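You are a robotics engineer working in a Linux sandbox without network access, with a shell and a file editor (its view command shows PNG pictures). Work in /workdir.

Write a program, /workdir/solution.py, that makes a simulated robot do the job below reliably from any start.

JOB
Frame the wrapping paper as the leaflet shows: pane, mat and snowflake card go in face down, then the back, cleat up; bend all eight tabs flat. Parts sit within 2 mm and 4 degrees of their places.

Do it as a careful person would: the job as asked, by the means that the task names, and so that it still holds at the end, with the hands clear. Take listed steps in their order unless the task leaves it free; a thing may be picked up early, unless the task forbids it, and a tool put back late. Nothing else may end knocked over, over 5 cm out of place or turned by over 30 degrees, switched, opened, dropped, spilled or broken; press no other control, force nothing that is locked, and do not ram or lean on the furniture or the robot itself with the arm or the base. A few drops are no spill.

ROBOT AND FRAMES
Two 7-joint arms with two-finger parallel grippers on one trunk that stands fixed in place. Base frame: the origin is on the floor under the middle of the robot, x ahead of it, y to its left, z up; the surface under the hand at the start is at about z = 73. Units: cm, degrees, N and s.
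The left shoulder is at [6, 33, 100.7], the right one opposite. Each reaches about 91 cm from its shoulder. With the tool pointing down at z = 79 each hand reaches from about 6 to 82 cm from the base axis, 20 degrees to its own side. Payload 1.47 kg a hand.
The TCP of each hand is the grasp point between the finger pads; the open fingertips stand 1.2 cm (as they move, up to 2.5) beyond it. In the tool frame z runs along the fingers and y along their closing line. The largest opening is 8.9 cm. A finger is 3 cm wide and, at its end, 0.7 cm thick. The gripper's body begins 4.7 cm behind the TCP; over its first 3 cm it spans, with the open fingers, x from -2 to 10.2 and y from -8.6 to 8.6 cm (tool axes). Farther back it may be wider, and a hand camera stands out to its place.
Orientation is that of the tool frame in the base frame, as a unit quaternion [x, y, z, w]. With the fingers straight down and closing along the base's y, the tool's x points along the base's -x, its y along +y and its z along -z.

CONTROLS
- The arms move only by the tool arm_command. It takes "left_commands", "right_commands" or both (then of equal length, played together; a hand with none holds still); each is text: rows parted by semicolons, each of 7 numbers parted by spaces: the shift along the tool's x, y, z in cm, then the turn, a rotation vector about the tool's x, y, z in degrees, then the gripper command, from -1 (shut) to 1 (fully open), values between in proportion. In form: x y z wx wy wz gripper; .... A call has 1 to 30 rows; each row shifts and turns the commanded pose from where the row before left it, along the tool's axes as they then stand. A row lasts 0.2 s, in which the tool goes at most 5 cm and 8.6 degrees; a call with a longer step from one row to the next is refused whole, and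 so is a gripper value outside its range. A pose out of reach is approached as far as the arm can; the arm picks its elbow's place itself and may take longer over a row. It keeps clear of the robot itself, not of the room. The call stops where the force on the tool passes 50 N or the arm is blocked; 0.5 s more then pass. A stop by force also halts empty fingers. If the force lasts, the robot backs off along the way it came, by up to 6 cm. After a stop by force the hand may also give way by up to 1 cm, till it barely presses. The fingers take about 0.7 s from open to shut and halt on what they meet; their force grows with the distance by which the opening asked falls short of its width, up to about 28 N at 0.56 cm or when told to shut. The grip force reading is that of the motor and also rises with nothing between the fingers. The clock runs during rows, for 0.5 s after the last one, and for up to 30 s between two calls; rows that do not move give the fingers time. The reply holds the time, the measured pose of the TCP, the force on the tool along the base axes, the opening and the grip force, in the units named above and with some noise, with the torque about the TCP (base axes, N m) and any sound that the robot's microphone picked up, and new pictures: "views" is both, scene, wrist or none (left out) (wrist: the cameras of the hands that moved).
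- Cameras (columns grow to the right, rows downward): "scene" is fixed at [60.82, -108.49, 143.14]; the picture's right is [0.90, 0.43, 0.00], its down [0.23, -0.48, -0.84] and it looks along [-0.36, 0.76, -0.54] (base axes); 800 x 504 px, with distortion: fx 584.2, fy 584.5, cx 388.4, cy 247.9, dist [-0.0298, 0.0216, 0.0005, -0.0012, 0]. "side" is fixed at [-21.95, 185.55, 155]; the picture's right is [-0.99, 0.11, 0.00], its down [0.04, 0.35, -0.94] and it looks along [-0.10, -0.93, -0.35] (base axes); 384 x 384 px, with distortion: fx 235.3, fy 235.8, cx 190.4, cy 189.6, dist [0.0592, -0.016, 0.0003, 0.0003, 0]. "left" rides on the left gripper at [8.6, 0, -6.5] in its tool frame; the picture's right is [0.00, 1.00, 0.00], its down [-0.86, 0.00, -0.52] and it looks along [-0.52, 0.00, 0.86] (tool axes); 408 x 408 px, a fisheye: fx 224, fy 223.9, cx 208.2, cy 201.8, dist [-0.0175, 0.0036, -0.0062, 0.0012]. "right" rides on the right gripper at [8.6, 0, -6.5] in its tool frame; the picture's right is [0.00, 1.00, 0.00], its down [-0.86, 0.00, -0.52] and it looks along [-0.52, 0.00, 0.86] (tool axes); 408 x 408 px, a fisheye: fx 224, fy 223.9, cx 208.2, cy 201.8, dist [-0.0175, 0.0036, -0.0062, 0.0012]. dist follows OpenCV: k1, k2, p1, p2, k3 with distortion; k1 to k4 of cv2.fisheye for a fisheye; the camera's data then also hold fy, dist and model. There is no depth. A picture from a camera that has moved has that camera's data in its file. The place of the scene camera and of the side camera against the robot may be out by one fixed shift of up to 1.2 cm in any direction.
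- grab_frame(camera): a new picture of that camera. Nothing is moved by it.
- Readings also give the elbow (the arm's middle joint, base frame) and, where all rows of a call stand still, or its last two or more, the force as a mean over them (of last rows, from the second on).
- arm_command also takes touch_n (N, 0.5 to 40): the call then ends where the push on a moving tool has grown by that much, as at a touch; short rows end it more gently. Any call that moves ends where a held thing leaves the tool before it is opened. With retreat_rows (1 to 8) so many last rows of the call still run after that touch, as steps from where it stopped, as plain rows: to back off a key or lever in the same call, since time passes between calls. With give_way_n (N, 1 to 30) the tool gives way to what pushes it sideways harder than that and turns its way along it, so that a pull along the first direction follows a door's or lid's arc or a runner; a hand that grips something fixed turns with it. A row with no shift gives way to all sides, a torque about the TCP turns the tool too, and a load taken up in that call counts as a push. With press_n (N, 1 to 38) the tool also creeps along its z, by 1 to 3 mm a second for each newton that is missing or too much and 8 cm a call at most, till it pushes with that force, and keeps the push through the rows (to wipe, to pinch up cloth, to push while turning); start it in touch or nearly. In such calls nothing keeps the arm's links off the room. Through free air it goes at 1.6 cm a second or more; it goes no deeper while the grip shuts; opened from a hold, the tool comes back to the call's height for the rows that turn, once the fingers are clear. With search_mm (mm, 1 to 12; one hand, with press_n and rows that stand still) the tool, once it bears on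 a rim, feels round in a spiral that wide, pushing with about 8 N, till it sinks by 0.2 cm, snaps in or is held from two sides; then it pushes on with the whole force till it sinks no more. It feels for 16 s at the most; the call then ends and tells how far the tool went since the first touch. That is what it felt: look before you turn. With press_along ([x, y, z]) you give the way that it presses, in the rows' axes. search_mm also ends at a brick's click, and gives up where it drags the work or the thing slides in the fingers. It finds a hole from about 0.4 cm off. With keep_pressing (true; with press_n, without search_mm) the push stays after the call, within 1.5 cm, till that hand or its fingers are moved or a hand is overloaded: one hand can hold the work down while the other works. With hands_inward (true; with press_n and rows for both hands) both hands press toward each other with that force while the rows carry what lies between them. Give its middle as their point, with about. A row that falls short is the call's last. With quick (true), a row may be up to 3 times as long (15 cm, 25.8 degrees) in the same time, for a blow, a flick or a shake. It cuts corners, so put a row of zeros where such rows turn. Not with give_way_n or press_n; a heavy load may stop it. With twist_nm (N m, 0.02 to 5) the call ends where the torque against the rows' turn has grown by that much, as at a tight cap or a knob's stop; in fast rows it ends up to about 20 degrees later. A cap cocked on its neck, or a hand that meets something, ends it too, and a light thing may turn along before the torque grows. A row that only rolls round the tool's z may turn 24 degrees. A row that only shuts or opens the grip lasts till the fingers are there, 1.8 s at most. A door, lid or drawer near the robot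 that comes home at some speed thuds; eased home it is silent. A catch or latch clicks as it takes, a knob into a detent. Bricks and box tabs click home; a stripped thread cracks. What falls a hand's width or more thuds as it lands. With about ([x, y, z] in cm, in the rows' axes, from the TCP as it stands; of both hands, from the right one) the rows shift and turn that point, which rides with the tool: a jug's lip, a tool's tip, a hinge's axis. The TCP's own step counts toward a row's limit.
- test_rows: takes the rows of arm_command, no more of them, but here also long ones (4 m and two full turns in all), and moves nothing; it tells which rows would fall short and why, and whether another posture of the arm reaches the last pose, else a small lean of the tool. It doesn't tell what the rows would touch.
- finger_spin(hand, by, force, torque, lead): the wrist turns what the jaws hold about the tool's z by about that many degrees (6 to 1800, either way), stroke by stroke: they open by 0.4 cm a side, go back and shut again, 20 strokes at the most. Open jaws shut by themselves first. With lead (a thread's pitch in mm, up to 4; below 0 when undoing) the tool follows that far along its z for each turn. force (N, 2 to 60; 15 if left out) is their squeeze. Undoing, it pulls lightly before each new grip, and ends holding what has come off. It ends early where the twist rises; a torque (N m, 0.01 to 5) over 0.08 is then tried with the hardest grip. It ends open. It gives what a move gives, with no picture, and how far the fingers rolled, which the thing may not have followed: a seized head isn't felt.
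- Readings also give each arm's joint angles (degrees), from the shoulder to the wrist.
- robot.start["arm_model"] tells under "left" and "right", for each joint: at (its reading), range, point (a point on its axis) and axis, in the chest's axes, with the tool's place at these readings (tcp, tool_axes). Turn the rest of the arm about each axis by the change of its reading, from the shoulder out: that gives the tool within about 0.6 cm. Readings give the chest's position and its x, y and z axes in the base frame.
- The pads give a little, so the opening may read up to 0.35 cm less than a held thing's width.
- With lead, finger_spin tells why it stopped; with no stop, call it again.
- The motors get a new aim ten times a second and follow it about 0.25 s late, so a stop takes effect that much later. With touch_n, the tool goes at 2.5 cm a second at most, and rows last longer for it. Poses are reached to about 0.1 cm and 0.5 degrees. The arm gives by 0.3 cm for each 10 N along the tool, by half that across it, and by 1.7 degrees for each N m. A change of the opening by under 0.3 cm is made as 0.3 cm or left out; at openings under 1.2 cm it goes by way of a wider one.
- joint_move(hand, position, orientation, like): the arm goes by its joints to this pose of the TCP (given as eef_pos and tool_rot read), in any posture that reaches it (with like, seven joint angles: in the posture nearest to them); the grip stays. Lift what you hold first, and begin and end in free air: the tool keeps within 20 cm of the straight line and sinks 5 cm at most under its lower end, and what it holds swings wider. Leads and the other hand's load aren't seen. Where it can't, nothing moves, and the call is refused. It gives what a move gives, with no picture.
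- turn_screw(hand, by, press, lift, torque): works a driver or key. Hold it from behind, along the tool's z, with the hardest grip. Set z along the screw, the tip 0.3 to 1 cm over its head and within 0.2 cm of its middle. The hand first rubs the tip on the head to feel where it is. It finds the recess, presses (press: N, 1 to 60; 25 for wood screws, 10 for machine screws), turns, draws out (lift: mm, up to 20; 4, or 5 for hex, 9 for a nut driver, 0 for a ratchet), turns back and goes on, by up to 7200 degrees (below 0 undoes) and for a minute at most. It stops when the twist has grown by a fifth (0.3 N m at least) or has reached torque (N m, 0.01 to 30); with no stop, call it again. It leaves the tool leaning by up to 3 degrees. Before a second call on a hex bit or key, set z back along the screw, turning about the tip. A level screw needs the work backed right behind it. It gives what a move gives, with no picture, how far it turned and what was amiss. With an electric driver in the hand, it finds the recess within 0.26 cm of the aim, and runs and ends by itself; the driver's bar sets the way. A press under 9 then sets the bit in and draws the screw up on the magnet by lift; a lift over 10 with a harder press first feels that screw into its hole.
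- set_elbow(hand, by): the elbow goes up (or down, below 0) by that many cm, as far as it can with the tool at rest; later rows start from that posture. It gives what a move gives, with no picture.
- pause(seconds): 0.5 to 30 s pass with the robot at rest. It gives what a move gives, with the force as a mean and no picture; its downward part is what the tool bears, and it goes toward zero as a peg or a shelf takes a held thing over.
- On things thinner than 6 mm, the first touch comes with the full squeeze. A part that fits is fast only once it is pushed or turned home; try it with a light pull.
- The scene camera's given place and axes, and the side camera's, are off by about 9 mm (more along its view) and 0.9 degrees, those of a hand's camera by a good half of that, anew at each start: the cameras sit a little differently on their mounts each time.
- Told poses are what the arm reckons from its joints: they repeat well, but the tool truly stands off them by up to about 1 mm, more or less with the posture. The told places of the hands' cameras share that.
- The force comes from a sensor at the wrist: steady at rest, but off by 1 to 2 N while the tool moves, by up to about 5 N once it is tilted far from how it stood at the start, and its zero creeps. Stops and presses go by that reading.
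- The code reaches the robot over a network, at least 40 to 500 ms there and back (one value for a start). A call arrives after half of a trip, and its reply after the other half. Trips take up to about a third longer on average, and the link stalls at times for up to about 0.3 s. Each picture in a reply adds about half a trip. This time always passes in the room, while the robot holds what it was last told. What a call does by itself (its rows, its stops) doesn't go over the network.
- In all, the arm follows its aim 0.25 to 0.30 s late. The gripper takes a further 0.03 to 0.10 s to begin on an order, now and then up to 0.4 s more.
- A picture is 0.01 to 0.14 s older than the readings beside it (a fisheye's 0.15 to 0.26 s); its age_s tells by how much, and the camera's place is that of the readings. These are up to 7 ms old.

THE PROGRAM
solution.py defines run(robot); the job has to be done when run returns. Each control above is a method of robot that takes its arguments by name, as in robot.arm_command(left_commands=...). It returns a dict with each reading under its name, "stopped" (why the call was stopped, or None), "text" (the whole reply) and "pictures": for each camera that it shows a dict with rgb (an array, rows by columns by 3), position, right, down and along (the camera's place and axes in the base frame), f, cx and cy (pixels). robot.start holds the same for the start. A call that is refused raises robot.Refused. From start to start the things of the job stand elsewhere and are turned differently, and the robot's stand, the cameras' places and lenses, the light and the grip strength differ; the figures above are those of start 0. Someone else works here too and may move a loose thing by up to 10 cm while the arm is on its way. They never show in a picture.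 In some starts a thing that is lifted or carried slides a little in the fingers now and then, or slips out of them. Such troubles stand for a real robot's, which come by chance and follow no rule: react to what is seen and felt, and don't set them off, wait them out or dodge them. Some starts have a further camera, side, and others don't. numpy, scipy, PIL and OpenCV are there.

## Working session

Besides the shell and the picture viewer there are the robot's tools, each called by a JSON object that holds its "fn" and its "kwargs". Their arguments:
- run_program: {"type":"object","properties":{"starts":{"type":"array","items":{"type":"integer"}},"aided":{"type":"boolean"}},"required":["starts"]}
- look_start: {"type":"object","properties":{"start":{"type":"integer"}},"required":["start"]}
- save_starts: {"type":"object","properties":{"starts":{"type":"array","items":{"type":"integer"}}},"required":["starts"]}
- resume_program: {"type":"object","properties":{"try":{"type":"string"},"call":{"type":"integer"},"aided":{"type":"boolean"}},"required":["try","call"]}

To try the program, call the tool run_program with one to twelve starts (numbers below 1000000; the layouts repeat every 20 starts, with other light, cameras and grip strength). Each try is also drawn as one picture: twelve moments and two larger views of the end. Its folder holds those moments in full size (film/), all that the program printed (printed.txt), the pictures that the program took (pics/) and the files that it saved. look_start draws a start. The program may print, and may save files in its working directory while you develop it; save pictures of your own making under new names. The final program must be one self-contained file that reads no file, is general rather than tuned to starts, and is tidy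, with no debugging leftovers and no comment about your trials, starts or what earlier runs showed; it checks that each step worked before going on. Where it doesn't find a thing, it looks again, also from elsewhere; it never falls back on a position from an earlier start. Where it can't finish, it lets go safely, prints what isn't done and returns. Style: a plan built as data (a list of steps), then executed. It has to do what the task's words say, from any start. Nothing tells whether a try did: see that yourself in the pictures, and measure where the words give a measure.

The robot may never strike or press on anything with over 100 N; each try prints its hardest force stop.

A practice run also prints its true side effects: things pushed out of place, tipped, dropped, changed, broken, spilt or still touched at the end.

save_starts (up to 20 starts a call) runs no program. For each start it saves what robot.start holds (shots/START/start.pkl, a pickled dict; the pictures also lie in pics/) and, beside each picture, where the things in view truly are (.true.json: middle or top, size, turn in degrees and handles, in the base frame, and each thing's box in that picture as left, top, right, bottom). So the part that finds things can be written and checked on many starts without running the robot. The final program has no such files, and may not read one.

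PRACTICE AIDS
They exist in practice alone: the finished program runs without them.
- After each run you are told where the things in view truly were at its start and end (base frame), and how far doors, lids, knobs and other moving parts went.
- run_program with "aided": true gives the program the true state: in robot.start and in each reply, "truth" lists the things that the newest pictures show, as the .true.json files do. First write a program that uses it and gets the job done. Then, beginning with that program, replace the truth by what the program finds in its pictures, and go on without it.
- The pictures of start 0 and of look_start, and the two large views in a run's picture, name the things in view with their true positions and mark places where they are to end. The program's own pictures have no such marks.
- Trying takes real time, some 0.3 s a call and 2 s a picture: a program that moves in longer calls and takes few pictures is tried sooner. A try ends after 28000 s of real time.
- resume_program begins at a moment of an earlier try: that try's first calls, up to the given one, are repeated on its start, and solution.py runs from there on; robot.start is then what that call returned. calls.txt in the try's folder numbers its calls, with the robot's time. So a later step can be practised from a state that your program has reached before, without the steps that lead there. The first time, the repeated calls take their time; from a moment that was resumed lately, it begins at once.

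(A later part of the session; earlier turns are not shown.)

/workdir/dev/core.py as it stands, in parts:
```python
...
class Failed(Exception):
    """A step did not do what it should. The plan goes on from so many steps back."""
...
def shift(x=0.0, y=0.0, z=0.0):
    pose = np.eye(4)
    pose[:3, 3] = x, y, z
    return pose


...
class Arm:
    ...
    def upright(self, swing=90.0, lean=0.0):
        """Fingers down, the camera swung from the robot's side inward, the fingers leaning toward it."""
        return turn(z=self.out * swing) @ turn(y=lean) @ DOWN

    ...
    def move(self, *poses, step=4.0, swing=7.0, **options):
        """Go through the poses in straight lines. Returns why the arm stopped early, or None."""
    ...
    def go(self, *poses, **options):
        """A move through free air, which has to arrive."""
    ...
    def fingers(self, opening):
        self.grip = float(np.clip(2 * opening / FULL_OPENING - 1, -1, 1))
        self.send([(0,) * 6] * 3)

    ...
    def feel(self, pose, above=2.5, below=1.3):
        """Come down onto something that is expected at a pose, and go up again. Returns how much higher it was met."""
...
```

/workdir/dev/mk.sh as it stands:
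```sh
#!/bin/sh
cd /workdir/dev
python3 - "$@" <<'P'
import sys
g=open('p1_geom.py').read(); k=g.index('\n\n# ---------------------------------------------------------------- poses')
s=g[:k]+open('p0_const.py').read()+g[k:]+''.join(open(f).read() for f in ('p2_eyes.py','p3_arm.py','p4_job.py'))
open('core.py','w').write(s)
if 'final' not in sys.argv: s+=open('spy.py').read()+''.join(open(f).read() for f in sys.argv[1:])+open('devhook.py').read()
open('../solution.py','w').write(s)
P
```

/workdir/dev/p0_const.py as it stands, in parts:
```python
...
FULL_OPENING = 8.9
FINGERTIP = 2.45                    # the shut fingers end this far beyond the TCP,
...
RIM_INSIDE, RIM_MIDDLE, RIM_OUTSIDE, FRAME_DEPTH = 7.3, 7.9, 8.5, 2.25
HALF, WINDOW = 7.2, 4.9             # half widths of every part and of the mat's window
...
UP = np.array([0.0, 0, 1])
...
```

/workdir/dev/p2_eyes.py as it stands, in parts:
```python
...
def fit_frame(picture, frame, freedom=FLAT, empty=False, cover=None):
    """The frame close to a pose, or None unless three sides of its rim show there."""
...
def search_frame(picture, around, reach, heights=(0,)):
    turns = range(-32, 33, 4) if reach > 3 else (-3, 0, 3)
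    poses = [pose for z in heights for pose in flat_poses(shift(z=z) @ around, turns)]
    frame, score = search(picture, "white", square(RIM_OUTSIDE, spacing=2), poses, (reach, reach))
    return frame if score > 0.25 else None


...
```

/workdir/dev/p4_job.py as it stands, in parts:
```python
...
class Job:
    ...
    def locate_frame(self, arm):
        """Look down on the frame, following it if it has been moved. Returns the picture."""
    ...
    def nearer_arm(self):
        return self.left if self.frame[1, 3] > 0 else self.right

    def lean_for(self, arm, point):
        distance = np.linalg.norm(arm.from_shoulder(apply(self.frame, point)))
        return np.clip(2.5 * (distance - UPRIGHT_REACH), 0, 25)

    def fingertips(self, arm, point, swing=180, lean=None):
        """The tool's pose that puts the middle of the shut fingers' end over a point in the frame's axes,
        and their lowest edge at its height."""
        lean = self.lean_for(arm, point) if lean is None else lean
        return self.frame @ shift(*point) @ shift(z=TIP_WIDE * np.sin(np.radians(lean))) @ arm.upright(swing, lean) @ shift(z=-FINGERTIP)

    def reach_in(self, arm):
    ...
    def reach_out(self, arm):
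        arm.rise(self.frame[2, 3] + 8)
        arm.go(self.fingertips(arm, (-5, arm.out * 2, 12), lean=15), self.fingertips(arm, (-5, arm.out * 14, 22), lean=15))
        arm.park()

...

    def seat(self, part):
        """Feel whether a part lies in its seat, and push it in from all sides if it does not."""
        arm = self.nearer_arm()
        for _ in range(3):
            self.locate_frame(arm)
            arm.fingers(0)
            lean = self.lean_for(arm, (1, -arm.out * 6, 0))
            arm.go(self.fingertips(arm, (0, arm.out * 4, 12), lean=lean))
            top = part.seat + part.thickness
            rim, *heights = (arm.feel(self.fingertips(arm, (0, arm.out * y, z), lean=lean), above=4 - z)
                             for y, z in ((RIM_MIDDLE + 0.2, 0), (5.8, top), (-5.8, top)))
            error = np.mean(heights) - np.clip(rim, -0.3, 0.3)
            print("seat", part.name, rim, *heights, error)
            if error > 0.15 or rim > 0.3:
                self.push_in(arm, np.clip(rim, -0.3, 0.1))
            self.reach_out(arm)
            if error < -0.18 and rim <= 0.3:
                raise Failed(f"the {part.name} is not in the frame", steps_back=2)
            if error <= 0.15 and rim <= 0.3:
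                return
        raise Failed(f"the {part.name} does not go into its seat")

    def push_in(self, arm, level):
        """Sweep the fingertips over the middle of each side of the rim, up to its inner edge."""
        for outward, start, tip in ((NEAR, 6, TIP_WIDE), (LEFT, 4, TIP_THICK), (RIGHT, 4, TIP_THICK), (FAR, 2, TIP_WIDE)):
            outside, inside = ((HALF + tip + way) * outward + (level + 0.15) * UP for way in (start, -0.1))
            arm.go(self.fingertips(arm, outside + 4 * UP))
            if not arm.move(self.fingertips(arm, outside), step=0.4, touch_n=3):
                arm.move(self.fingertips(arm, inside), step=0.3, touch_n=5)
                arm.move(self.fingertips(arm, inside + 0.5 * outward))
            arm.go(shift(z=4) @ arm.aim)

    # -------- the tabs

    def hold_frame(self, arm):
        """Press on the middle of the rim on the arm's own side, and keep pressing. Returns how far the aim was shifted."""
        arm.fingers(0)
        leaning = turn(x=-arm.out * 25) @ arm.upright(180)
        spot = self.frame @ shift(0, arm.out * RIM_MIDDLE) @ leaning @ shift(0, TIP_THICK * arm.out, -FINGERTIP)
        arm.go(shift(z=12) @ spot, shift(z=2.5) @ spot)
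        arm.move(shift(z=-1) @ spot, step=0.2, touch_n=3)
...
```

```bash
cd /workdir/dev && cat p1_geom.py p0_const.py p3_arm.py
```

```text
"""Frame the wrapping paper: pane, mat and card face down, then the back, then the eight tabs.

Units are cm, degrees and N. A pose is a 4 x 4 matrix in the base frame.
The picture frame's own axes: origin in the middle of its rim, x away from the robot, z up.
A part's own axes are parallel to those once it lies in the frame, with the origin in its middle.
"""
from contextlib import suppress
from dataclasses import dataclass

import cv2
import numpy as np
from scipy.ndimage import gaussian_filter1d, map_coordinates
from scipy.optimize import least_squares
from scipy.spatial.transform import Rotation


class Failed(Exception):
    """A step did not do what it should. The plan goes on from so many steps back."""

    def __init__(self, reason, steps_back=0):
        super().__init__(reason)
        self.steps_back = steps_back


# ---------------------------------------------------------------- poses

def shift(x=0.0, y=0.0, z=0.0):
    pose = np.eye(4)
    pose[:3, 3] = x, y, z
    return pose


def turn(x=0.0, y=0.0, z=0.0):
    """The pose that turns by a rotation vector."""
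    pose = np.eye(4)
    pose[:3, :3] = cv2.Rodrigues(np.radians([x, y, z], dtype=float))[0]
    return pose


def nudge(six):
    return shift(*six[:3]) @ turn(*six[3:])


def inv(pose):
    return np.linalg.inv(pose)


def apply(pose, points):
    return np.asarray(points, float) @ pose[:3, :3].T + pose[:3, 3]


def rotvec(pose):
    return Rotation.from_matrix(pose[:3, :3]).as_rotvec(degrees=True)


def heading(pose):
    """How far a pose is turned about the vertical, told by its y axis."""
    return np.degrees(np.arctan2(-pose[0, 1], pose[1, 1]))


def at(point, orientation):
    pose = orientation.copy()
    pose[:3, 3] = point
    return pose


def apart(a, b):
    """Distance and angle between two poses."""
    return np.linalg.norm(a[:3, 3] - b[:3, 3]), np.linalg.norm(rotvec(inv(a) @ b))


DOWN = turn(y=180)


# ---------------------------------------------------------------- the robot and the kit

FULL_OPENING = 8.9
FINGERTIP = 2.45                    # the shut fingers end this far beyond the TCP,
TIP_WIDE, TIP_THICK = 1.1, 0.7      # and their end reaches this far to each side
CAMERA = np.array([8.6, 0, -6.5])   # a hand's camera in its tool frame
SHOULDER = np.array([6.0, 33.0])
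UPRIGHT_REACH = 66                  # farther from the shoulder, the hand has to lean
POSTURE = (17, -32, -14, 130, -8, 81, -84)

TABLE_HEIGHT = 73.0
RIM_INSIDE, RIM_MIDDLE, RIM_OUTSIDE, FRAME_DEPTH = 7.3, 7.9, 8.5, 2.25
HALF, WINDOW = 7.2, 4.9             # half widths of every part and of the mat's window
SLOT_FLOOR, SLOT_LEAN = -1.75, 7.3
CLEAT_WIDTH, CLEAT_HEIGHT = 1.6, 1.4
TAB_PIVOT, TAB_OFFSET = 7.36, 3.6

UP = np.array([0.0, 0, 1])
SIDES = FAR, LEFT, NEAR, RIGHT = np.array([[1.0, 0, 0], [0, 1, 0], [-1, 0, 0], [0, -1, 0]])

FAINTEST_EDGE = 0.03
FLAT, FREE = (1.5, 1.5, 0, 0, 0, 5), (1.5, 1.5, 1.5, 3, 3, 5)   # how far a fit may shift and turn a thing

# A view is a camera's place in the frame's axes, with y toward its arm's side, and the hand's swing and lean.
OVERHEAD = (2, 1, 26), 90, 15
CALIBRATION_VIEWS = ((-5, 2, 25), 25, 0), ((0, 14, 28), 90, 35), ((-2, 0, 24), 180, 28), ((-8, -2, 26), 150, 10), OVERHEAD
SLOT_VIEWS = ((-16, 22, 31), 90, 15), ((-6, 22, 31), 90, 15), ((-1, 27, 31), 90, 15), ((-21, 18, 31), 90, 15)
BACK_VIEWS = ((-6, 22, 32), 90, 15), ((-10, 32, 32), 90, 15), ((2, 28, 32), 90, 15), ((-6, 6, 32), 90, 15)
SURVEY_POINTS = (50, 6), (60, -2), (42, 22), (42, -8)   # in the base frame
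SURVEY_HEIGHT = 114


@dataclass(frozen=True)
class Part:
    name: str
    thickness: float
    seat: float   # height of its face in the frame, from the rim
    face: str     # the looks that set its two sides off from their surroundings
    back: str


PANE = Part("pane", 0.25, -1.25, "green", "green")
MAT = Part("mat", 0.3, -1.0, "green", "white")
CARD = Part("card", 0.3, -0.7, "red", "red")
BACK = Part("back", 0.3, -0.4, "dark", "dark")


@dataclass(frozen=True, eq=False)
class Tab:
    outward: np.ndarray
    aside: np.ndarray

    @property
    def pivot(self):
        return TAB_PIVOT * self.outward + TAB_OFFSET * self.aside


TABS = {"left": (Tab(FAR, LEFT), Tab(LEFT, FAR), Tab(LEFT, NEAR), Tab(NEAR, LEFT)),
        "right": (Tab(FAR, RIGHT), Tab(RIGHT, FAR), Tab(RIGHT, NEAR), Tab(NEAR, RIGHT))}


# ---------------------------------------------------------------- arms

OUT_OF_REACH = "out of reach"


class Arm:
    """One arm. Rows are steps from the commanded pose, so that pose is tracked here as `aim`."""

    def __init__(self, robot, side):
        self.robot, self.side = robot, side
        self.out = 1 if side == "left" else -1
        self.mount = np.zeros(6)
        self.reading = robot.start
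        self.aim = self.pose
        self.grip = float(np.clip(2 * self.opening / FULL_OPENING - 1, -1, 1))
        self.errors = []
        self.held = None    # the held part's pose in the tool frame
        self.source = []    # the tool's way from where it gripped that part to clear above it
        self.trail = []     # and its way from there on

    @property
    def pose(self):
        pose = shift(*self.reading[self.side + "_eef_pos"])
        pose[:3, :3] = Rotation.from_quat(self.reading[self.side + "_tool_rot"]).as_matrix()
        return pose

    @property
    def opening(self):
        return self.reading[self.side + "_gripper_width"]

    @property
    def force(self):
        return np.array(self.reading[self.side + "_force"])

    @property
    def part_pose(self):
        return self.pose @ self.held

    def from_shoulder(self, point):
        return point[:2] - SHOULDER * [1, self.out]

    def upright(self, swing=90.0, lean=0.0):
        """Fingers down, the camera swung from the robot's side inward, the fingers leaning toward it."""
        return turn(z=self.out * swing) @ turn(y=lean) @ DOWN

    def send(self, rows, **options):
        text = "; ".join(" ".join(f"{v:.4f}" for v in (*row, self.grip)) for row in rows)
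        self.reading = self.robot.arm_command(**{self.side + "_commands": text}, **options)
        return self.reading["stopped"]

    def rows_through(self, poses, step, swing):
        rows, start = [], self.aim
        for goal in poses:
            way, spin = goal[:3, 3] - start[:3, 3], rotvec(inv(start) @ goal)
            n = int(max(1, np.ceil(np.linalg.norm(way) / step), np.ceil(np.linalg.norm(spin) / swing)))
            for i in range(n):
                rows.append((*((start @ turn(*spin * i / n))[:3, :3].T @ way / n), *spin / n))
            start = goal
        return rows

    def move(self, *poses, step=4.0, swing=7.0, **options):
        """Go through the poses in straight lines. Returns why the arm stopped early, or None."""
        rows = self.rows_through(poses, step, swing)
        stopped = None
        for i in range(0, len(rows), 30):
            stopped = self.send(rows[i:i + 30], **options)
            if stopped:
                break
        distance, angle = apart(self.pose, poses[-1])
        if stopped or distance > 0.7 or angle > 3:
            self.resync()
            return stopped or OUT_OF_REACH
        self.aim = poses[-1]
        return None

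    def resync(self):
        self.aim, self.errors = self.pose, []

    def go(self, *poses, **options):
        """A move through free air, which has to arrive."""
        stopped = self.move(*poses, **options)
        if stopped:
            raise Failed(f"the {self.side} arm did not arrive: {stopped}")
        if self.held is not None and self.opening < 0.1:
            raise Failed(f"the part has slipped out of the {self.side} hand")
        self.errors = self.errors[-5:] + [self.pose[:3, 3] - self.aim[:3, 3]]
        drift = np.mean(self.errors, axis=0) * len(self.errors) / (len(self.errors) + 0.5)
        self.aim = shift(*drift) @ self.aim
        self.errors = [error - drift for error in self.errors]

    def fingers(self, opening):
        self.grip = float(np.clip(2 * opening / FULL_OPENING - 1, -1, 1))
        self.send([(0,) * 6] * 3)

    def carry(self, *poses):
        """Take the held part through the poses, and remember the way back."""
        for pose in poses:
            self.trail.append(self.aim)
            self.go(self.placing(pose), step=2.5, swing=5)

    def settle(self, pose):
        """Bring the held part to a pose by way of a small turn, since a slight correction alone would be left out."""
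        pose = self.placing(pose)
        self.go(at(pose[:3, 3] + 0.3 * UP, turn(z=1.5) @ pose), step=2.5, swing=5)
        self.go(pose)

    def feel(self, pose, above=2.5, below=1.3):
        """Come down onto something that is expected at a pose, and go up again. Returns how much higher it was met."""
        self.go(shift(z=above) @ pose)
        if self.move(shift(z=-below) @ pose, step=0.22, touch_n=3) == OUT_OF_REACH:
            raise Failed(f"the {self.side} arm does not reach the work")
        height = self.pose[2, 3] - pose[2, 3]
        self.go(shift(z=above) @ pose)
        return height

    def press_down(self, force, sideways):
        """Push straight down while shifting a little, and keep pushing afterwards."""
        to_tool = self.pose[:3, :3].T
        self.send([(*to_tool @ sideways / 4, 0, 0, 0)] * 4 + [(0,) * 6] * 6,
                  press_n=force, press_along=(to_tool @ -UP).tolist(), keep_pressing=True)

    def rise(self, height):
        if self.aim[2, 3] < height - 0.5:
            self.go(shift(z=height - self.aim[2, 3]) @ self.aim)

    def refresh(self):
        """Read where the arm is, and whether the fingers still hold something."""
        self.reading = self.robot.pause(seconds=0.5)
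        self.resync()
        if self.opening < 0.1:
            self.held = None

    def release(self):
        """Let go of whatever is gripped or pressed on, and draw the hand up."""
        self.resync()
        if self.opening > 0.1:
            self.fingers(max(self.opening, 4))
        self.held = None
        if self.aim[2, 3] < 97:
            self.move(shift(z=6) @ self.aim, step=1.5)
        self.resync()
        self.fingers(FULL_OPENING)

    def park(self):
        """Wait beside the work with open fingers, the elbow up and room in every joint."""
        self.grip = 1.0
        pose = at([38, self.out * 34, 106], self.upright())
        if np.abs(np.subtract(self.reading[self.side + "_joint angles"], POSTURE)).max() < 8:
            return self.go(pose)
        self.rise(97)
        if apart(self.aim, pose)[0] > 10 and apart(self.aim, pose)[1] < 60:
            self.move(pose)
        self.reading = self.robot.joint_move(
            hand=self.side, position=pose[:3, 3].tolist(),
            orientation=Rotation.from_matrix(pose[:3, :3]).as_quat().tolist(), like=list(POSTURE))
        self.resync()

    def placing(self, pose):
        """The tool's pose that puts the held part at a pose."""
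        return pose @ inv(self.held)

    def picture(self):
        self.robot.pause(seconds=0.6)
        return Picture(self.robot.grab_frame(camera=self.side)["pictures"][self.side], self.mount, self.opening)

    def aim_camera(self, point, swing=90, lean=15):
        self.go(at(point, self.upright(swing, lean)) @ shift(*-CAMERA))

    def look_from(self, point):
        self.aim_camera(point)
        return self.picture()
```

```bash
cd /workdir/dev && cat p2_eyes.py
```

```text
# ---------------------------------------------------------------- pictures

class Picture:
    """A picture from a hand's fisheye camera. What the hand itself covers is left out."""

    def __init__(self, shot, mount, opening):
        self.lens = shot
        self.told = shift(*shot["position"])
        self.told[:3, :3] = np.transpose([shot["right"], shot["down"], shot["along"]])
        self.camera = self.told @ nudge(mount)
        rgb = shot["rgb"].astype(np.float32)
        rows, columns = np.indices(rgb.shape[:2])
        rows, columns = rows - shot["cy"], columns - shot["cx"]
        fingers = (rows > 40) & (np.abs(columns) > 10 * opening - 18)
        rgb[fingers | (rows > 135) | (np.hypot(rows, columns) > 222)] = np.nan
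        light = rgb / np.nanmedian(rgb, axis=(0, 1))
        green = np.log((rgb[..., 1] + 10) / (rgb[..., 0] + 10))
        self.looks = {"white": light[..., 2] / 2 + light[..., 1] / 4, "dark": -light[..., 0] * 0.75 - light[..., 1] * 0.25, "green": 3 * green, "red": -green}

    def pixels(self, points, camera=None):
        ray = apply(inv(self.camera if camera is None else camera), points)
        radius = np.maximum(np.hypot(ray[..., 0], ray[..., 1]), 1e-9)
        angle = np.arctan2(radius, ray[..., 2])
        bent = angle * np.polyval([*self.lens["dist"][::-1], 1], angle ** 2) / radius
        return ray[..., :2] * bent[..., None] * [self.lens["f"], self.lens["fy"]] + [self.lens["cx"], self.lens["cy"]]

    def values(self, look, pixels):
        return map_coordinates(self.looks[look], [pixels[..., 1], pixels[..., 0]], order=1, cval=np.nan)

    def seen_from(self, pose):
        """Where the camera is in a thing's own axes."""
        return apply(inv(pose), self.camera[:3, 3])


@dataclass
class Outline:
    """Points on a thing's edges in its own axes. A look is stronger just behind each point than ahead of it."""
    points: np.ndarray
    ahead: np.ndarray
    sides: np.ndarray

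    def __getitem__(self, chosen):
        return Outline(self.points[chosen], self.ahead[chosen], self.sides[chosen])

    def __add__(self, other):
        return Outline(*(np.concatenate([a, b]) for a, b in zip(vars(self).values(), vars(other).values())))


def square(half, z=0.0, outward=1.0, spacing=0.25, sides=(0, 1, 2, 3), numbered_from=0):
    along = np.arange(-half + 0.4, half - 0.39, spacing)
    normals = SIDES[np.repeat(sides, len(along)).astype(int)]
    points = half * normals + np.tile(along - along.mean(), len(sides))[:, None] * np.cross(UP, normals) + z * UP
    return Outline(points, outward * normals, np.repeat(sides, len(along)).astype(int) + numbered_from)


def search(picture, look, outline, poses, reach, band=0.5):
    """Shift each pose by up to reach along x and y. Returns the one whose weakest side shows best, and how well."""
    offsets = np.array([(x, y, 0) for x in np.arange(-reach[0], reach[0] + 0.1, band)
                        for y in np.arange(-reach[1], reach[1] + 0.1, band)])
    best, best_score = None, -np.inf
    for pose in poses:
        behind, ahead = (picture.values(look, picture.pixels(
            offsets[:, None] + apply(pose, outline.points + way * band * outline.ahead))) for way in (-1, 1))
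        steps = np.nan_to_num(np.clip(behind - ahead, -0.4, 0.4))
        by_side = np.array([steps[:, outline.sides == side].mean(axis=1) for side in set(outline.sides)])
        scores = by_side.min(axis=0) + by_side.mean(axis=0)
        if scores.max() > best_score:
            best, best_score = shift(*offsets[scores.argmax()]) @ pose, scores.max()
    return best, best_score


def contrast(picture, look, outline, pose):
    return search(picture, look, outline, [pose], (0, 0))[1]


class Trace:
    """Where a picture shows an outline, sought within some pixels of where a pose puts it."""

    def __init__(self, picture, look, outline, pose, within):
        points = apply(pose, outline.points)
        pixels = picture.pixels(points)
        along, ahead = (picture.pixels(points + 0.01 * way @ pose[:3, :3].T) - pixels
                        for way in (np.cross(UP, outline.ahead), outline.ahead))
        across = along[:, ::-1] * [1, -1] / np.linalg.norm(along, axis=1)[:, None]
        across *= np.sign(np.sum(across * ahead, axis=1))[:, None]
        steps = np.arange(-within - 2.5, within + 2.6, 0.125)
        profiles = picture.values(look, pixels[:, None] + steps[:, None] * across[:, None])
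        visible = ~np.isnan(profiles).any(axis=1)
        falls = -gaussian_filter1d(np.nan_to_num(profiles), 5, axis=1, order=1)[:, 20:-20] / 0.125
        peaks = falls.argmax(axis=1)
        found = visible & (falls.max(axis=1) > FAINTEST_EDGE) & (peaks > 0) & (peaks < falls.shape[1] - 1)
        self.picture, self.sought, self.outline = picture, outline[visible], outline[found]
        self.across = across[found]
        self.pixels = (pixels + steps[20:-20][peaks][:, None] * across)[found]

    def misses(self, pose, camera=None):
        """How many pixels the shown edge lies ahead of each point."""
        expected = self.picture.pixels(apply(pose, self.outline.points), camera)
        return np.sum((self.pixels - expected) * self.across, axis=1)

    def support(self, pose, tolerance=1.0):
        """For each side, the share of its points that lie on a shown edge, and their number."""
        close = np.bincount(self.outline.sides[np.abs(self.misses(pose)) < tolerance], minlength=4)
        return close / np.maximum(np.bincount(self.sought.sides, minlength=4), 1), close


def fit(picture, look, outline, pose, freedom):
    """Bring an outline onto the picture. freedom: how far the pose may be off, along and about its own axes."""
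    change, freedom = np.zeros(6), np.array(freedom, float)
    nearest = np.linalg.norm(outline.points - picture.seen_from(pose), axis=1).min()
    for pixels in (max(6, 0.55 * picture.lens["f"] / nearest), 5, 3, 2):
        trace = Trace(picture, look, outline, pose @ nudge(change * freedom), pixels)
        change = least_squares(lambda c: np.r_[trace.misses(pose @ nudge(c * freedom)), c], change,
                               loss="cauchy", f_scale=pixels / 4).x
    return pose @ nudge(change * freedom), trace


# ---------------------------------------------------------------- finding things


def flat_poses(pose, turns):
    return [pose @ turn(z=angle) for angle in turns]


def rim_outline(picture, frame, empty=False, cover=None):
    """The edges of the rim that stand out from where the camera is and that a held part does not hide."""
    outline = square(RIM_OUTSIDE)
    if empty:
        inner = square(RIM_INSIDE, outward=-1)
        outline += inner[np.abs(np.abs(inner.points[:, :2]).min(axis=1) - TAB_OFFSET) > 1.1]
    outline = outline[SIDES[outline.sides] @ picture.seen_from(frame) < RIM_OUTSIDE - 0.3]
    if cover is not None:
        eye, points = picture.seen_from(cover), apply(inv(cover) @ frame, outline.points)
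        crossing = eye + (points - eye) * (eye[2] / (eye[2] - points[:, 2]))[:, None]
        outline = outline[np.abs(crossing[:, :2]).max(axis=1) > HALF + 0.35]
    return outline


def fit_frame(picture, frame, freedom=FLAT, empty=False, cover=None):
    """The frame close to a pose, or None unless three sides of its rim show there."""
    for _ in range(2):
        frame, trace = fit(picture, "white", rim_outline(picture, frame, empty, cover), frame, freedom)
    shares, counts = trace.support(frame)
    shown = np.flatnonzero((shares > 0.6) & (counts >= 4))
    if len(shown) < 3:
        return None
    return frame if contrast(picture, "white", trace.sought[np.isin(trace.sought.sides, shown)], frame) > 0.2 else None


def search_frame(picture, around, reach, heights=(0,)):
    turns = range(-32, 33, 4) if reach > 3 else (-3, 0, 3)
    poses = [pose for z in heights for pose in flat_poses(shift(z=z) @ around, turns)]
    frame, score = search(picture, "white", square(RIM_OUTSIDE, spacing=2), poses, (reach, reach))
    return frame if score > 0.25 else None


def find_frame(picture, around):
    """The frame near a pose whose height is right."""
    frame = search_frame(picture, around, 2)
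    return None if frame is None else fit_frame(picture, frame)


def sight_frame(picture, around, empty=False):
    """The frame near a pose, as a camera with an unknown mount sees it."""
    frame = search_frame(picture, around, 3, heights=np.arange(-3, 3.1, 0.75))
    return None if frame is None else fit_frame(picture, frame, FREE, empty)


def tab_is_down(picture, frame, tab):
    """A tab that is bent over shows as a dark patch on the back."""
    along = np.array([-0.8, -0.1, 0, 0.1, 0.8])[:, None] * np.cross(UP, tab.outward)
    points = tab.pivot - np.linspace(0.6, 0.9, 4)[:, None, None] * tab.outward + along
    light = -picture.values("dark", picture.pixels(apply(frame, points))).mean(axis=0)
    return light[1:4].mean() < 0.8 * light[::4].mean()


def find_standing(picture, part, around, reach):
    """A sheet in its slot, by its top and its two upright edges."""
    marks = square(HALF, spacing=1.8, sides=(1, 2, 3))
    window = square(WINDOW, outward=-1, spacing=1.8, sides=(1, 2, 3), numbered_from=4)
    if part is MAT:
        marks += window
    if part is PANE:
        marks += square(5.9, outward=3.8, spacing=1.8, sides=(1, 2, 3), numbered_from=4)   # tinted inside as well
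    poses = [at(around[:3, 3], turn(z=angle) @ around) for angle in (-12, -6, 0, 6, 12)]
    pose, score = search(picture, part.face, marks, poses, reach)
    if score < 0.15:
        return None
    outline = square(HALF, -part.thickness / 2, sides=(1, 3)) + square(HALF, -part.thickness / 4, sides=(2,))
    pose, trace = fit(picture, part.face, outline, pose, (0.02, 1.5, 1.5, 6, 0.3, 0.1))
    has_window = contrast(picture, part.face, window, pose) > 0.35
    return pose if min(trace.support(pose, 1.5)[0][1:]) > 0.4 and has_window == (part is MAT) else None


def find_held(picture, part, expected, sides):
    """A part in the fingers, which may have slid in its own plane."""
    marks = square(HALF, part.thickness / 2, spacing=1.2, sides=sides)
    marks = marks[~np.isnan(picture.values(part.back, picture.pixels(apply(expected, marks.points))))]
    pose, score = search(picture, part.back, marks, flat_poses(expected, range(-15, 16, 3)), (2, 2), 0.4)
    pose = pose @ shift(z=-apply(inv(expected), pose[:3, 3])[2])
    pose, trace = fit(picture, part.back, square(HALF, part.thickness / 2, sides=sides), pose,
                      (1, 1, 0.05, 0.5, 0.5, 5))
    return pose if min(trace.support(pose)[0][list(sides)]) > 0.4 else None


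def find_back(picture, around, reach):
    """The back lying cleat up. Its y axis runs along the cleat."""
    poses = flat_poses(around, range(0, 90, 5)) + flat_poses(shift(z=2) @ around, range(0, 90, 5))
    pose, score = search(picture, BACK.back, square(HALF, spacing=2), poses, reach, 0.7)
    if score < 0.3:
        return None
    pose, trace = fit(picture, BACK.back, square(HALF, BACK.thickness / 2), pose, FREE)
    if abs(pose[2, 3] - around[2, 3]) < 0.6 and pose[2, 2] > np.cos(np.radians(3)):
        level = shift(*pose[:2, 3], around[2, 3]) @ turn(z=heading(pose))
        pose, trace = fit(picture, BACK.back, square(HALF, BACK.thickness / 2), level, FLAT)
    if np.sort(trace.support(pose, 1.5)[0])[1] < 0.5:
        return None
    ends = np.array([(0, y, CLEAT_HEIGHT) for y in (-2, -1.6, 1.6, 2)])
    darkness = {angle: np.mean(picture.values(BACK.back, picture.pixels(apply(pose @ turn(z=angle), ends))))
                for angle in (0, 90)}
    return pose @ turn(z=min(darkness, key=darkness.get)) if abs(darkness[0] - darkness[90]) > 0.15 else None


def solve_mounts(views, frame, height_known):
    """The frame, and the error of each camera's mount, that explain all views: (hand, told camera, frame as seen)."""
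    def unpack(x):
        return frame @ shift(x[0], x[1], 0 if height_known else x[2]) @ turn(z=x[3]), x[4:].reshape(2, 6)

    def misses(x):
        pose, mounts = unpack(x)
        errors = [inv(pose) @ camera @ nudge(mounts[hand]) @ inv(camera) @ seen for hand, camera, seen in views]
        return np.array([[*error[:3, 3], *rotvec(error) * 0.7] for error in errors])

    x = least_squares(lambda x: np.r_[misses(x).ravel(), 0.15 * x[4:]], np.zeros(16)).x
    return *unpack(x), np.abs(misses(x)).max()
```

```bash
cd /workdir/dev && cat e11.py && cat devhook.py && cat spy.py && cat pr.sh; ls /workdir/runs | tail -12
```

```text
# fault injection (dev only). FAULTS[start time-independent key] is chosen by the frame's place
def _inject(faults):
    real_align, real_lay, real_layb = Job.align, Job.lay_sheet, Job.lay_back
    def drop(arm, part):
        held, arm.held = arm.held, None
        arm.fingers(3.2)
        arm.send([(0, 0, -5, 0, 0, 0), (0,) * 6], quick=True); arm.resync()
        arm.fingers(0); arm.held = held
        print('INJECT drop', part.name)
    def align(self, arm, eye, part, hover, sides):
        f = faults.get(part.name)
        if f and f[0] == 'drop':
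            faults.pop(part.name); arm.go(arm.placing(self.frame @ nudge(f[1]) @ inv(self.frame) @ arm.aim @ arm.held)); drop(arm, part)
        real_align(self, arm, eye, part, hover, sides)
        if f and f[0] == 'slide':
            faults.pop(part.name); arm.held = arm.held @ nudge(f[1]); print('INJECT slide', part.name)
    def moved(real):
        def lay(self, *a):
            name = a[0].name if a else 'back'; f = faults.get(name)
            if f and f[0] == 'moved': faults.pop(name); self.frame = self.frame @ nudge(f[1]); print('INJECT moved', name)
            real(self, *a)
        return lay
    Job.align = align
    for i, st in enumerate(PLAN):
        if st[1] in (real_lay, real_layb): PLAN[i] = (st[0], moved(st[1]), *st[2:])
_plain = run
def run(robot):
    key = round(robot.start['left_eef_pos'][0] * 100) % 1000
    fx = [t for t in robot.start['truth'] if 'green window' in t['name']][0]['centre']
    _inject(dict(FAULTS[round(fx[0] - 7.9), round(fx[1] - 23)])); _plain(robot)
FAULTS = {(52, -3): dict(pane=('drop', (0,0,0,0,0,0)), mat=('moved', (-4,-5,0,0,0,8)), card=('slide', (0,.5,0,0,0,2)), back=('drop', (0,0,0,0,0,0))),
          (47, 7): dict(pane=('slide', (.6,0,0,0,0,0)), mat=('slide', (-.3,-.4,0,0,0,-3)), card=('drop', (-1,1,0,0,0,5)), back=('slide', (.3,.2,0,0,0,2)))}

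# ---- dev hooks
import traceback as _tb, sys as _sys
_run = run
_NAMES = dict(pane='clear pane', mat='green window mat', card='snowflake paper card', back='cleated frame back', frame='white picture frame')
def _rel(spy, name, pose):
    if pose is None: return 'NONE'
    t = spy.known.get(_NAMES[name])
    s = f'{pose[:3,3].round(2).tolist()} h{heading(pose):.2f}'
    return s + (f" true {t['centre']} y{t.get('yaw')} t{t.get('tilt')}" if t else '')
def run(robot):
    spy = Spy(robot); spy._truth(robot.start); g = globals()
    def note(s): spy.f.write('  # ' + s + '\n'); spy.f.flush()
    def wrap(fn, name):
        real = g[fn]
        def w(*a, **k):
            t0 = _tm.time(); r = real(*a, **k)
            n = name or a[1].name
            spy.log[-1].setdefault('calls', []).append((fn, [getattr(x, 'name', x) for x in a[1:]], k, r, a[0].camera))
            spy.log[-1]['tag'] = spy.log[-1]['tag'] + ' ' + fn[:8]
            note(f'{fn} {n} {_rel(spy, n, r)} {_tm.time()-t0:.1f}s'); return r
        g[fn] = w
    for fn, name in (('search_frame', 'frame'), ('fit_frame', 'frame'), ('find_standing', None), ('find_held', None), ('find_back', 'back')): wrap(fn, name)
    real = solve_mounts
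    def sm(*a, **k):
        r = real(*a, **k); note(f'mounts {_rel(spy, "frame", r[0])} {r[1].round(2).tolist()} miss {r[2]:.2f}'); return r
    g['solve_mounts'] = sm
    def pr(*a): note('PRINT ' + ' '.join(f'{x:.2f}' if isinstance(x, float) else str(x) for x in a))
    g['print'] = pr
    try: _run(spy)
    except Exception: note('EXC ' + _tb.format_exc()); _sys.stdout.write(_tb.format_exc()[-400:])
    finally: spy.save()


# ======== dev only
import pickle as _pk, time as _tm
class Spy:
    def __init__(s, robot):
        s._r = robot; s.start = robot.start; s.Refused = robot.Refused; s.log = []; s.last = robot.start; s.tag = ''; s.f = open('moves.txt', 'w'); s.n = 0
        s.known = {}
    def _truth(s, rep):
        for t in rep.get('truth') or []: s.known[t['name']] = t
    def __getattr__(s, name):
        def call(**kw):
            s.n += 1
            try: rep = getattr(s._r, name)(**kw)
            except s._r.Refused as e:
                s.f.write(f'{s.n} {name} REFUSED {e}\n'); s.f.flush(); raise
            s._truth(rep)
            if name == 'grab_frame':
                d = dict(rep['pictures'][kw['camera']]); d.update(tag=s.tag, cam=kw['camera'], truth=rep.get('truth'), n=s.n, read={k: v for k, v in s.last.items() if k not in ('pictures', 'text', 'arm_model', 'truth')})
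                s.log.append(d); s.f.write(f"{s.n} PIC {len(s.log)-1} {kw['camera']} {s.tag}\n")
            elif name != 'test_rows':
                s.last = rep
                hs = [h for h in ('left', 'right') if h+'_commands' in kw or kw.get('hand') == h] or ['left', 'right']
                for h in hs: s.f.write(f"{s.n} t{rep['time']} {name[:5]} {h[0]} {rep[h+'_eef_pos']} F{rep[h+'_force']} w{rep[h+'_gripper_width']} q{[int(v) for v in rep[h+'_joint angles']]} {(rep['stopped'] or '')[:90]} {' '.join(l for l in rep['text'].splitlines() if 'sound' in l or 'short' in l or 'heard' in l)[:200]}\n")
            s.f.flush()
            return rep
        return call
    def save(s): _pk.dump(s.log, open('shots.pkl', 'wb'))
#!/bin/sh
# pr.sh RUNPREFIX : condensed prints
for d in /workdir/runs/$1*; do echo "== ${d##*/}"; grep -E "PRINT|EXC|NONE|Error|REFUSED" $d/moves.txt | grep -v "find_standing card NONE" | sed 's/  # //; s/PRINT //; s/tab height //; s/edge above/e/; s/held frame/hf/; s/Done: .*/DONE/; s/ [0-9.]*s$//' | cut -c1-${2:-150} | tr '\n' '|'; echo; done
020_start1210
020_start20014
020_start316
020_start4419
020_start5312
020_start7713
020_start99918
021_start99918
022_start99918
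023_start31
024_start40
024_start54
```

```bash
cd /workdir/dev && ./pr.sh 024 110 | cut -c1-3500; grep -n "seat\|INJECT" ../runs/024_start54/moves.txt | grep PRINT | head -20
```

```text
== 024_start40
INJECT drop pane|find_held pane NONE|Could not lay the pane in, face down: the pane is not seen in the fingers|seat pane -0.02 1.18 1.17 1.19|seat pane 0.00 -0.04 -0.05 -0.05|INJECT moved mat|fit_frame frame NONE|Could not lay the mat in, face down: the frame is not where it was|search_frame frame NONE|e -0.02|seat mat -0.01 -0.04 -0.05 -0.03|INJECT slide card|e 0.12|search_frame frame NONE|search_frame frame NONE|search_frame frame NONE|Could not seat the card: the frame could not be made out|seat card 2.56 1.67 0.05 0.56|seat card 0.00 -0.07 -0.10 -0.08|INJECT drop back|find_held back NONE|Could not lay the back in, cleat up: the back is not seen in the fingers|seat back 1.51 2.61 -0.39 0.81|seat back 0.00 -0.12 -0.10 -0.11|hold -1.00 0.40 26.30|hf True|level -0.06|0.05|0.03|0.04|0.06|hold -1.50 0.40 28.60|hf True|level -0.05|0.06|0.06|0.06|0.08|DONE|
== 024_start54
INJECT slide pane|e 0.01|seat pane 0.01 -0.01 -0.04 -0.04|INJECT slide mat|e 0.67|Could not lay the mat in, face down: the mat did not go into the frame|e 0.00|seat mat 0.03 -0.03 -0.01 -0.05|INJECT drop card|find_held card NONE|Could not lay the card in, face down: the card is not seen in the fingers|seat card 1.01 1.36 0.74 0.75|search_frame frame NONE|seat card 0.87 1.23 0.96 0.80|search_frame frame NONE|seat card 0.55 1.24 0.96 0.80|Could not seat the card: the card does not go into its seat|search_frame frame NONE|search_frame frame NONE|seat card 0.48 1.20 0.98 0.79|seat card 0.74 1.22 1.51 1.07|Could not seat the card: the left arm did not arrive: out of reach|seat card 0.59 1.22 1.63 1.13|Could not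 seat the card: the left arm did not arrive: out of reach|seat card 0.54 1.23 1.61 1.12|Could not seat the card: the left arm did not arrive: out of reach|Not done: seat the card; take the back; lay the back in, cleat up; seat the back; bend the right tabs flat; be|
122:  # PRINT INJECT slide pane
153:  # PRINT seat pane 0.01 -0.01 -0.04 -0.04
187:  # PRINT INJECT slide mat
265:  # PRINT seat mat 0.03 -0.03 -0.01 -0.05
296:  # PRINT INJECT drop card
332:  # PRINT seat card 1.01 1.36 0.74 0.75
390:  # PRINT seat card 0.87 1.23 0.96 0.80
445:  # PRINT seat card 0.55 1.24 0.96 0.80
466:  # PRINT Could not seat the card: the card does not go into its seat
520:  # PRINT seat card 0.48 1.20 0.98 0.79
558:  # PRINT seat card 0.74 1.22 1.51 1.07
564:  # PRINT Could not seat the card: the left arm did not arrive: out of reach
593:  # PRINT seat card 0.59 1.22 1.63 1.13
599:  # PRINT Could not seat the card: the left arm did not arrive: out of reach
628:  # PRINT seat card 0.54 1.23 1.61 1.12
634:  # PRINT Could not seat the card: the left arm did not arrive: out of reach
656:  # PRINT Not done: seat the card; take the back; lay the back in, cleat up; seat the back; bend the right tabs flat; bend the left tabs flat
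```

```bash
cd /workdir/dev && cp p*.py old/ && python3 - <<'P'
import re
s=open('p4_job.py').read()
a=s.index('    def seat(self, part):'); b=s.index('    # -------- the tabs')
s=s[:a]+'''    def seat(self, part):
        """Feel whether a part lies in its seat. If it lies higher, push it in from all sides and have it felt again."""
        arm = self.nearer_arm()
        self.locate_frame(arm)
        arm.fingers(0)
        lean = self.lean_for(arm, (1, -arm.out * 6, 0))
        arm.go(self.fingertips(arm, (0, arm.out * 4, 12), lean=lean))
        top = part.seat + part.thickness
        rim, *heights = (arm.feel(self.fingertips(arm, (0, arm.out * y, z), lean=lean), above=4 - z)
                         for y, z in ((RIM_MIDDLE + 0.2, 0), (5.8, top), (-5.8, top)))
        error = np.mean(heights) - np.clip(rim, -0.3, 0.3)
        print("seat", part.name, rim, *heights, error)
        too_high = error > 0.15 or rim > 0.3
        if too_high:
            self.push_in(arm, np.clip(rim, -0.3, 0.1))
        self.reach_out(arm)
        if too_high:
            raise Failed(f"the {part.name} lay on the rim")
        if error < -0.18:
            raise Failed(f"the {part.name} is not in the frame", steps_back=2)

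    def push_in(self, arm, level):
        """Sweep the fingertips over each side of the rim, up to its inner edge. Spread, they square a part up too."""
        for outward, start, tip, opening in ((NEAR, 6, TIP_WIDE, FULL_OPENING), (FAR, 2, TIP_WIDE, FULL_OPENING),
                                             (LEFT, 4, TIP_THICK, 0), (RIGHT, 4, TIP_THICK, 0)):
            outside, inside = ((HALF + tip + way) * outward + (level + 0.15) * UP for way in (start, -0.1))
            arm.fingers(opening)
            arm.go(self.fingertips(arm, outside + 4 * UP))
            if not arm.move(self.fingertips(arm, outside), step=0.4, touch_n=3):
                arm.move(self.fingertips(arm, inside), step=0.3, touch_n=5)
                arm.move(self.fingertips(arm, inside + 0.5 * outward))
            arm.go(shift(z=4) @ arm.aim)

'''+s[b:]
s=s.replace('''        """The tool's pose that puts the middle of the shut fingers' end over a point in the frame's axes,
        and their lowest edge at its height."""
        lean = self.lean_for(arm, point) if lean is None else lean
        return self.frame @ shift(*point) @ shift(z=TIP_WIDE * np.sin(np.radians(lean))) @ arm.upright(swing, lean) @ shift(z=-FINGERTIP)
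''','''        """The tool's pose that puts the middle of the fingers' ends over a point in the frame's axes,
        and their lowest edge at its height."""
        lean = self.lean_for(arm, point) if lean is None else lean
        ends = self.frame @ shift(*point) @ shift(z=TIP_WIDE * np.sin(np.radians(lean)))
        return ends @ arm.upright(swing, lean) @ shift(z=-(OPEN_FINGERTIP if arm.grip == 1 else FINGERTIP))
''')
open('p4_job.py','w').write(s)
s=open('p0_const.py').read()
s=s.replace('''FINGERTIP = 2.45                    # the shut fingers end this far beyond the TCP,
TIP_WIDE, TIP_THICK = 1.1, 0.7      # and their end reaches this far to each side
''','''FINGERTIP, OPEN_FINGERTIP = 2.45, 1.2   # the fingers end this far beyond the TCP, shut and open
TIP_WIDE, TIP_THICK = 1.1, 0.7          # the shut fingers' end reaches this far to each side
''').replace('CAMERA = np.array([8.6, 0, -6.5])   #','CAMERA = np.array([8.6, 0, -6.5])       #').replace('UPRIGHT_REACH = 66                  #','UPRIGHT_REACH = 66                      #')
open('p0_const.py','w').write(s)
s=open('p2_eyes.py').read()
s=s.replace('''    frame = search_frame(picture, around, 2)
    return None if frame is None else fit_frame(picture, frame)
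''','''    frame = search_frame(picture, around, 2)
    return fit_frame(picture, around if frame is None else frame)
''')
open('p2_eyes.py','w').write(s)
P
./mk.sh e11.py; grep -n "PRINT\|PIC" ../runs/024_start54/moves.txt | sed -n 30,45p | cut -c1-120
```

```text
225:150 PIC 23 right 
232:154 PIC 24 right 
237:  # PRINT edge above 0.00
251:169 PIC 25 left 
265:  # PRINT seat mat 0.03 -0.03 -0.01 -0.05
272:186 PIC 26 right 
277:189 PIC 27 right 
282:192 PIC 28 right 
296:  # PRINT INJECT drop card
299:206 PIC 29 left 
301:  # PRINT Could not lay the card in, face down: the card is not seen in the fingers
318:220 PIC 30 left 
332:  # PRINT seat card 1.01 1.36 0.74 0.75
359:257 PIC 31 left 
365:261 PIC 32 left 
370:264 PIC 33 left 
```

{"fn": "run_program", "kwargs": {"starts": [54,40], "aided": true}}

```text
start 54: the program ran to its end; ended at 639 s after 407 calls; force stops 0; side effects: none; picture: runs/025_start54/film.png
truly, at the start (base frame, cm): clear pane middle [40.3, 30.0, 81.5], turned -90.0 degrees; green window mat middle [55.3, 30.0, 81.5], turned -90.0 degrees; snowflake paper card middle [57.3, -16.0, 81.5], turned -90.0 degrees; cleated frame back middle [41.9, -20.1, 74.7], turned 38.0 degrees; lower left white frame tab middle [43.8, 14.4, 76.7], turned to 95.0 degrees (shut 0.0, open 100.0); white picture frame middle [47.4, 7.0, 75.0], turned -90.0 degrees; picture project board middle [55.4, 7.0, 75.1], turned -90.0 degrees; picture leaflet middle [72.5, 7.0, 87.2], turned -90.0 degrees
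truly, at the end (base frame, cm): clear pane middle [48.0, 6.9, 75.0], turned -88.0 degrees; green window mat middle [48.0, 7.0, 75.3], turned -88.0 degrees; snowflake paper card middle [42.6, 7.6, 77.4], turned -86.0 degrees; cleated frame back middle [41.9, -20.1, 74.7], turned 38.0 degrees; peppermint box middle [33.0, 58.0, 74.4], turned -180.0 degrees; white picture frame middle [47.9, 6.9, 75.0], turned -88.0 degrees; shirt gift box middle [55.2, 56.5, 74.7], turned -90.0 degrees; folded green t-shirt middle [58.3, 56.6, 74.4], turned -90.0 degrees; lower right white frame tab middle [44.5, -0.6, 76.7], turned to 95.0 degrees (shut 0.0, open 100.0)
truly, parts that move: lower left white frame tab turns from 0 (shut) to 100 (open) degrees: 95 at the start, 95 to 95 on the way, 95 at the end; upper right white frame tab turns from 0 (shut) to 100 (open) degrees: 95 at the start, 95 to 95 on the way, 95 at the end; lower right white frame tab turns from 0 (shut) to 100 (open) degrees: 95 at the start, 95 to 95 on the way, 95 at the end; upper left white frame tab turns from 0 (shut) to 100 (open) degrees: 95 at the start, 95 to 95 on the way, 95 at the end; far left white frame tab turns from 0 (shut) to 100 (open) degrees: 95 at the start, 95 to 95 on the way, 95 at the end; far right white frame tab turns from 0 (shut) to 100 (open) degrees: 95 at the start, 95 to 95 on the way, 95 at the end; near right white frame tab turns from 0 (shut) to 100 (open) degrees: 95 at the start, 95 to 95 on the way, 95 at the end; near left white frame tab turns from 0 (shut) to 100 (open) degrees: 95 at the start, 95 to 95 on the way, 95 at the end

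start 40: the program ran to its end; ended at 986 s after 545 calls; force stops 0; side effects: none; picture: runs/025_start40/film.png
truly, at the start (base frame, cm): clear pane middle [45.3, 20.0, 81.5], turned -90.0 degrees; green window mat middle [60.3, 20.0, 81.5], turned -90.0 degrees; snowflake paper card middle [62.3, -26.0, 81.5], turned -90.0 degrees; cleated frame back middle [50.6, -33.7, 74.7], turned 68.0 degrees; lower right white frame tab middle [48.8, -10.4, 76.7], turned to 95.0 degrees (shut 0.0, open 100.0); upper right white frame tab middle [56.0, -10.4, 76.7], turned to 95.0 degrees (shut 0.0, open 100.0); lower left white frame tab middle [48.8, 4.4, 76.7], turned to 95.0 degrees (shut 0.0, open 100.0); upper left white frame tab middle [56.0, 4.4, 76.7], turned to 95.0 degrees (shut 0.0, open 100.0); white picture frame middle [52.4, -3.0, 75.0], turned -90.0 degrees; picture project board middle [60.4, -3.0, 75.1], turned -90.0 degrees; picture leaflet middle [77.5, -3.0, 87.2], turned -90.0 degrees
truly, at the end (base frame, cm): clear pane middle [52.4, -2.3, 75.0], turned -92.0 degrees; green window mat middle [52.4, -2.2, 75.3], turned -91.0 degrees; snowflake paper card middle [52.3, -2.4, 75.6], turned -91.0 degrees; cleated frame back middle [52.2, -2.4, 76.6], turned 89.0 degrees; peppermint box middle [38.0, 48.0, 74.4], turned -180.0 degrees; lower right white frame tab middle [48.5, -9.0, 76.1], turned to -0.0 degrees (shut 0.0, open 100.0); shirt gift box middle [60.2, 46.5, 74.7], turned -90.0 degrees; near right white frame tab middle [45.4, -5.7, 76.1], turned to -0.0 degrees (shut 0.0, open 100.0); folded green t-shirt middle [63.3, 46.6, 74.4], turned -90.0 degrees; upper right white frame tab middle [55.7, -9.2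, 76.1], turned to -0.0 degrees (shut 0.0, open 100.0)
truly, parts that move: lower right white frame tab turns from 0 (shut) to 100 (open) degrees: 95 at the start, -0 to 95 on the way, -0 at the end; upper right white frame tab turns from 0 (shut) to 100 (open) degrees: 95 at the start, -0 to 95 on the way, -0 at the end; lower left white frame tab turns from 0 (shut) to 100 (open) degrees: 95 at the start, -0 to 95 on the way, -0 at the end; upper left white frame tab turns from 0 (shut) to 100 (open) degrees: 95 at the start, -0 to 95 on the way, -0 at the end; far right white frame tab turns from 0 (shut) to 100 (open) degrees: 95 at the start, 0 to 95 on the way, -0 at the end; near right white frame tab turns from 0 (shut) to 100 (open) degrees: 95 at the start, -0 to 95.5 on the way, -0 at the end; far left white frame tab turns from 0 (shut) to 100 (open) degrees: 95 at the start, 0.3 to 95 on the way, 0.3 at the end; near left white frame tab turns from 0 (shut) to 100 (open) degrees: 95 at the start, -0 to 95 on the way, -0 at the end
```

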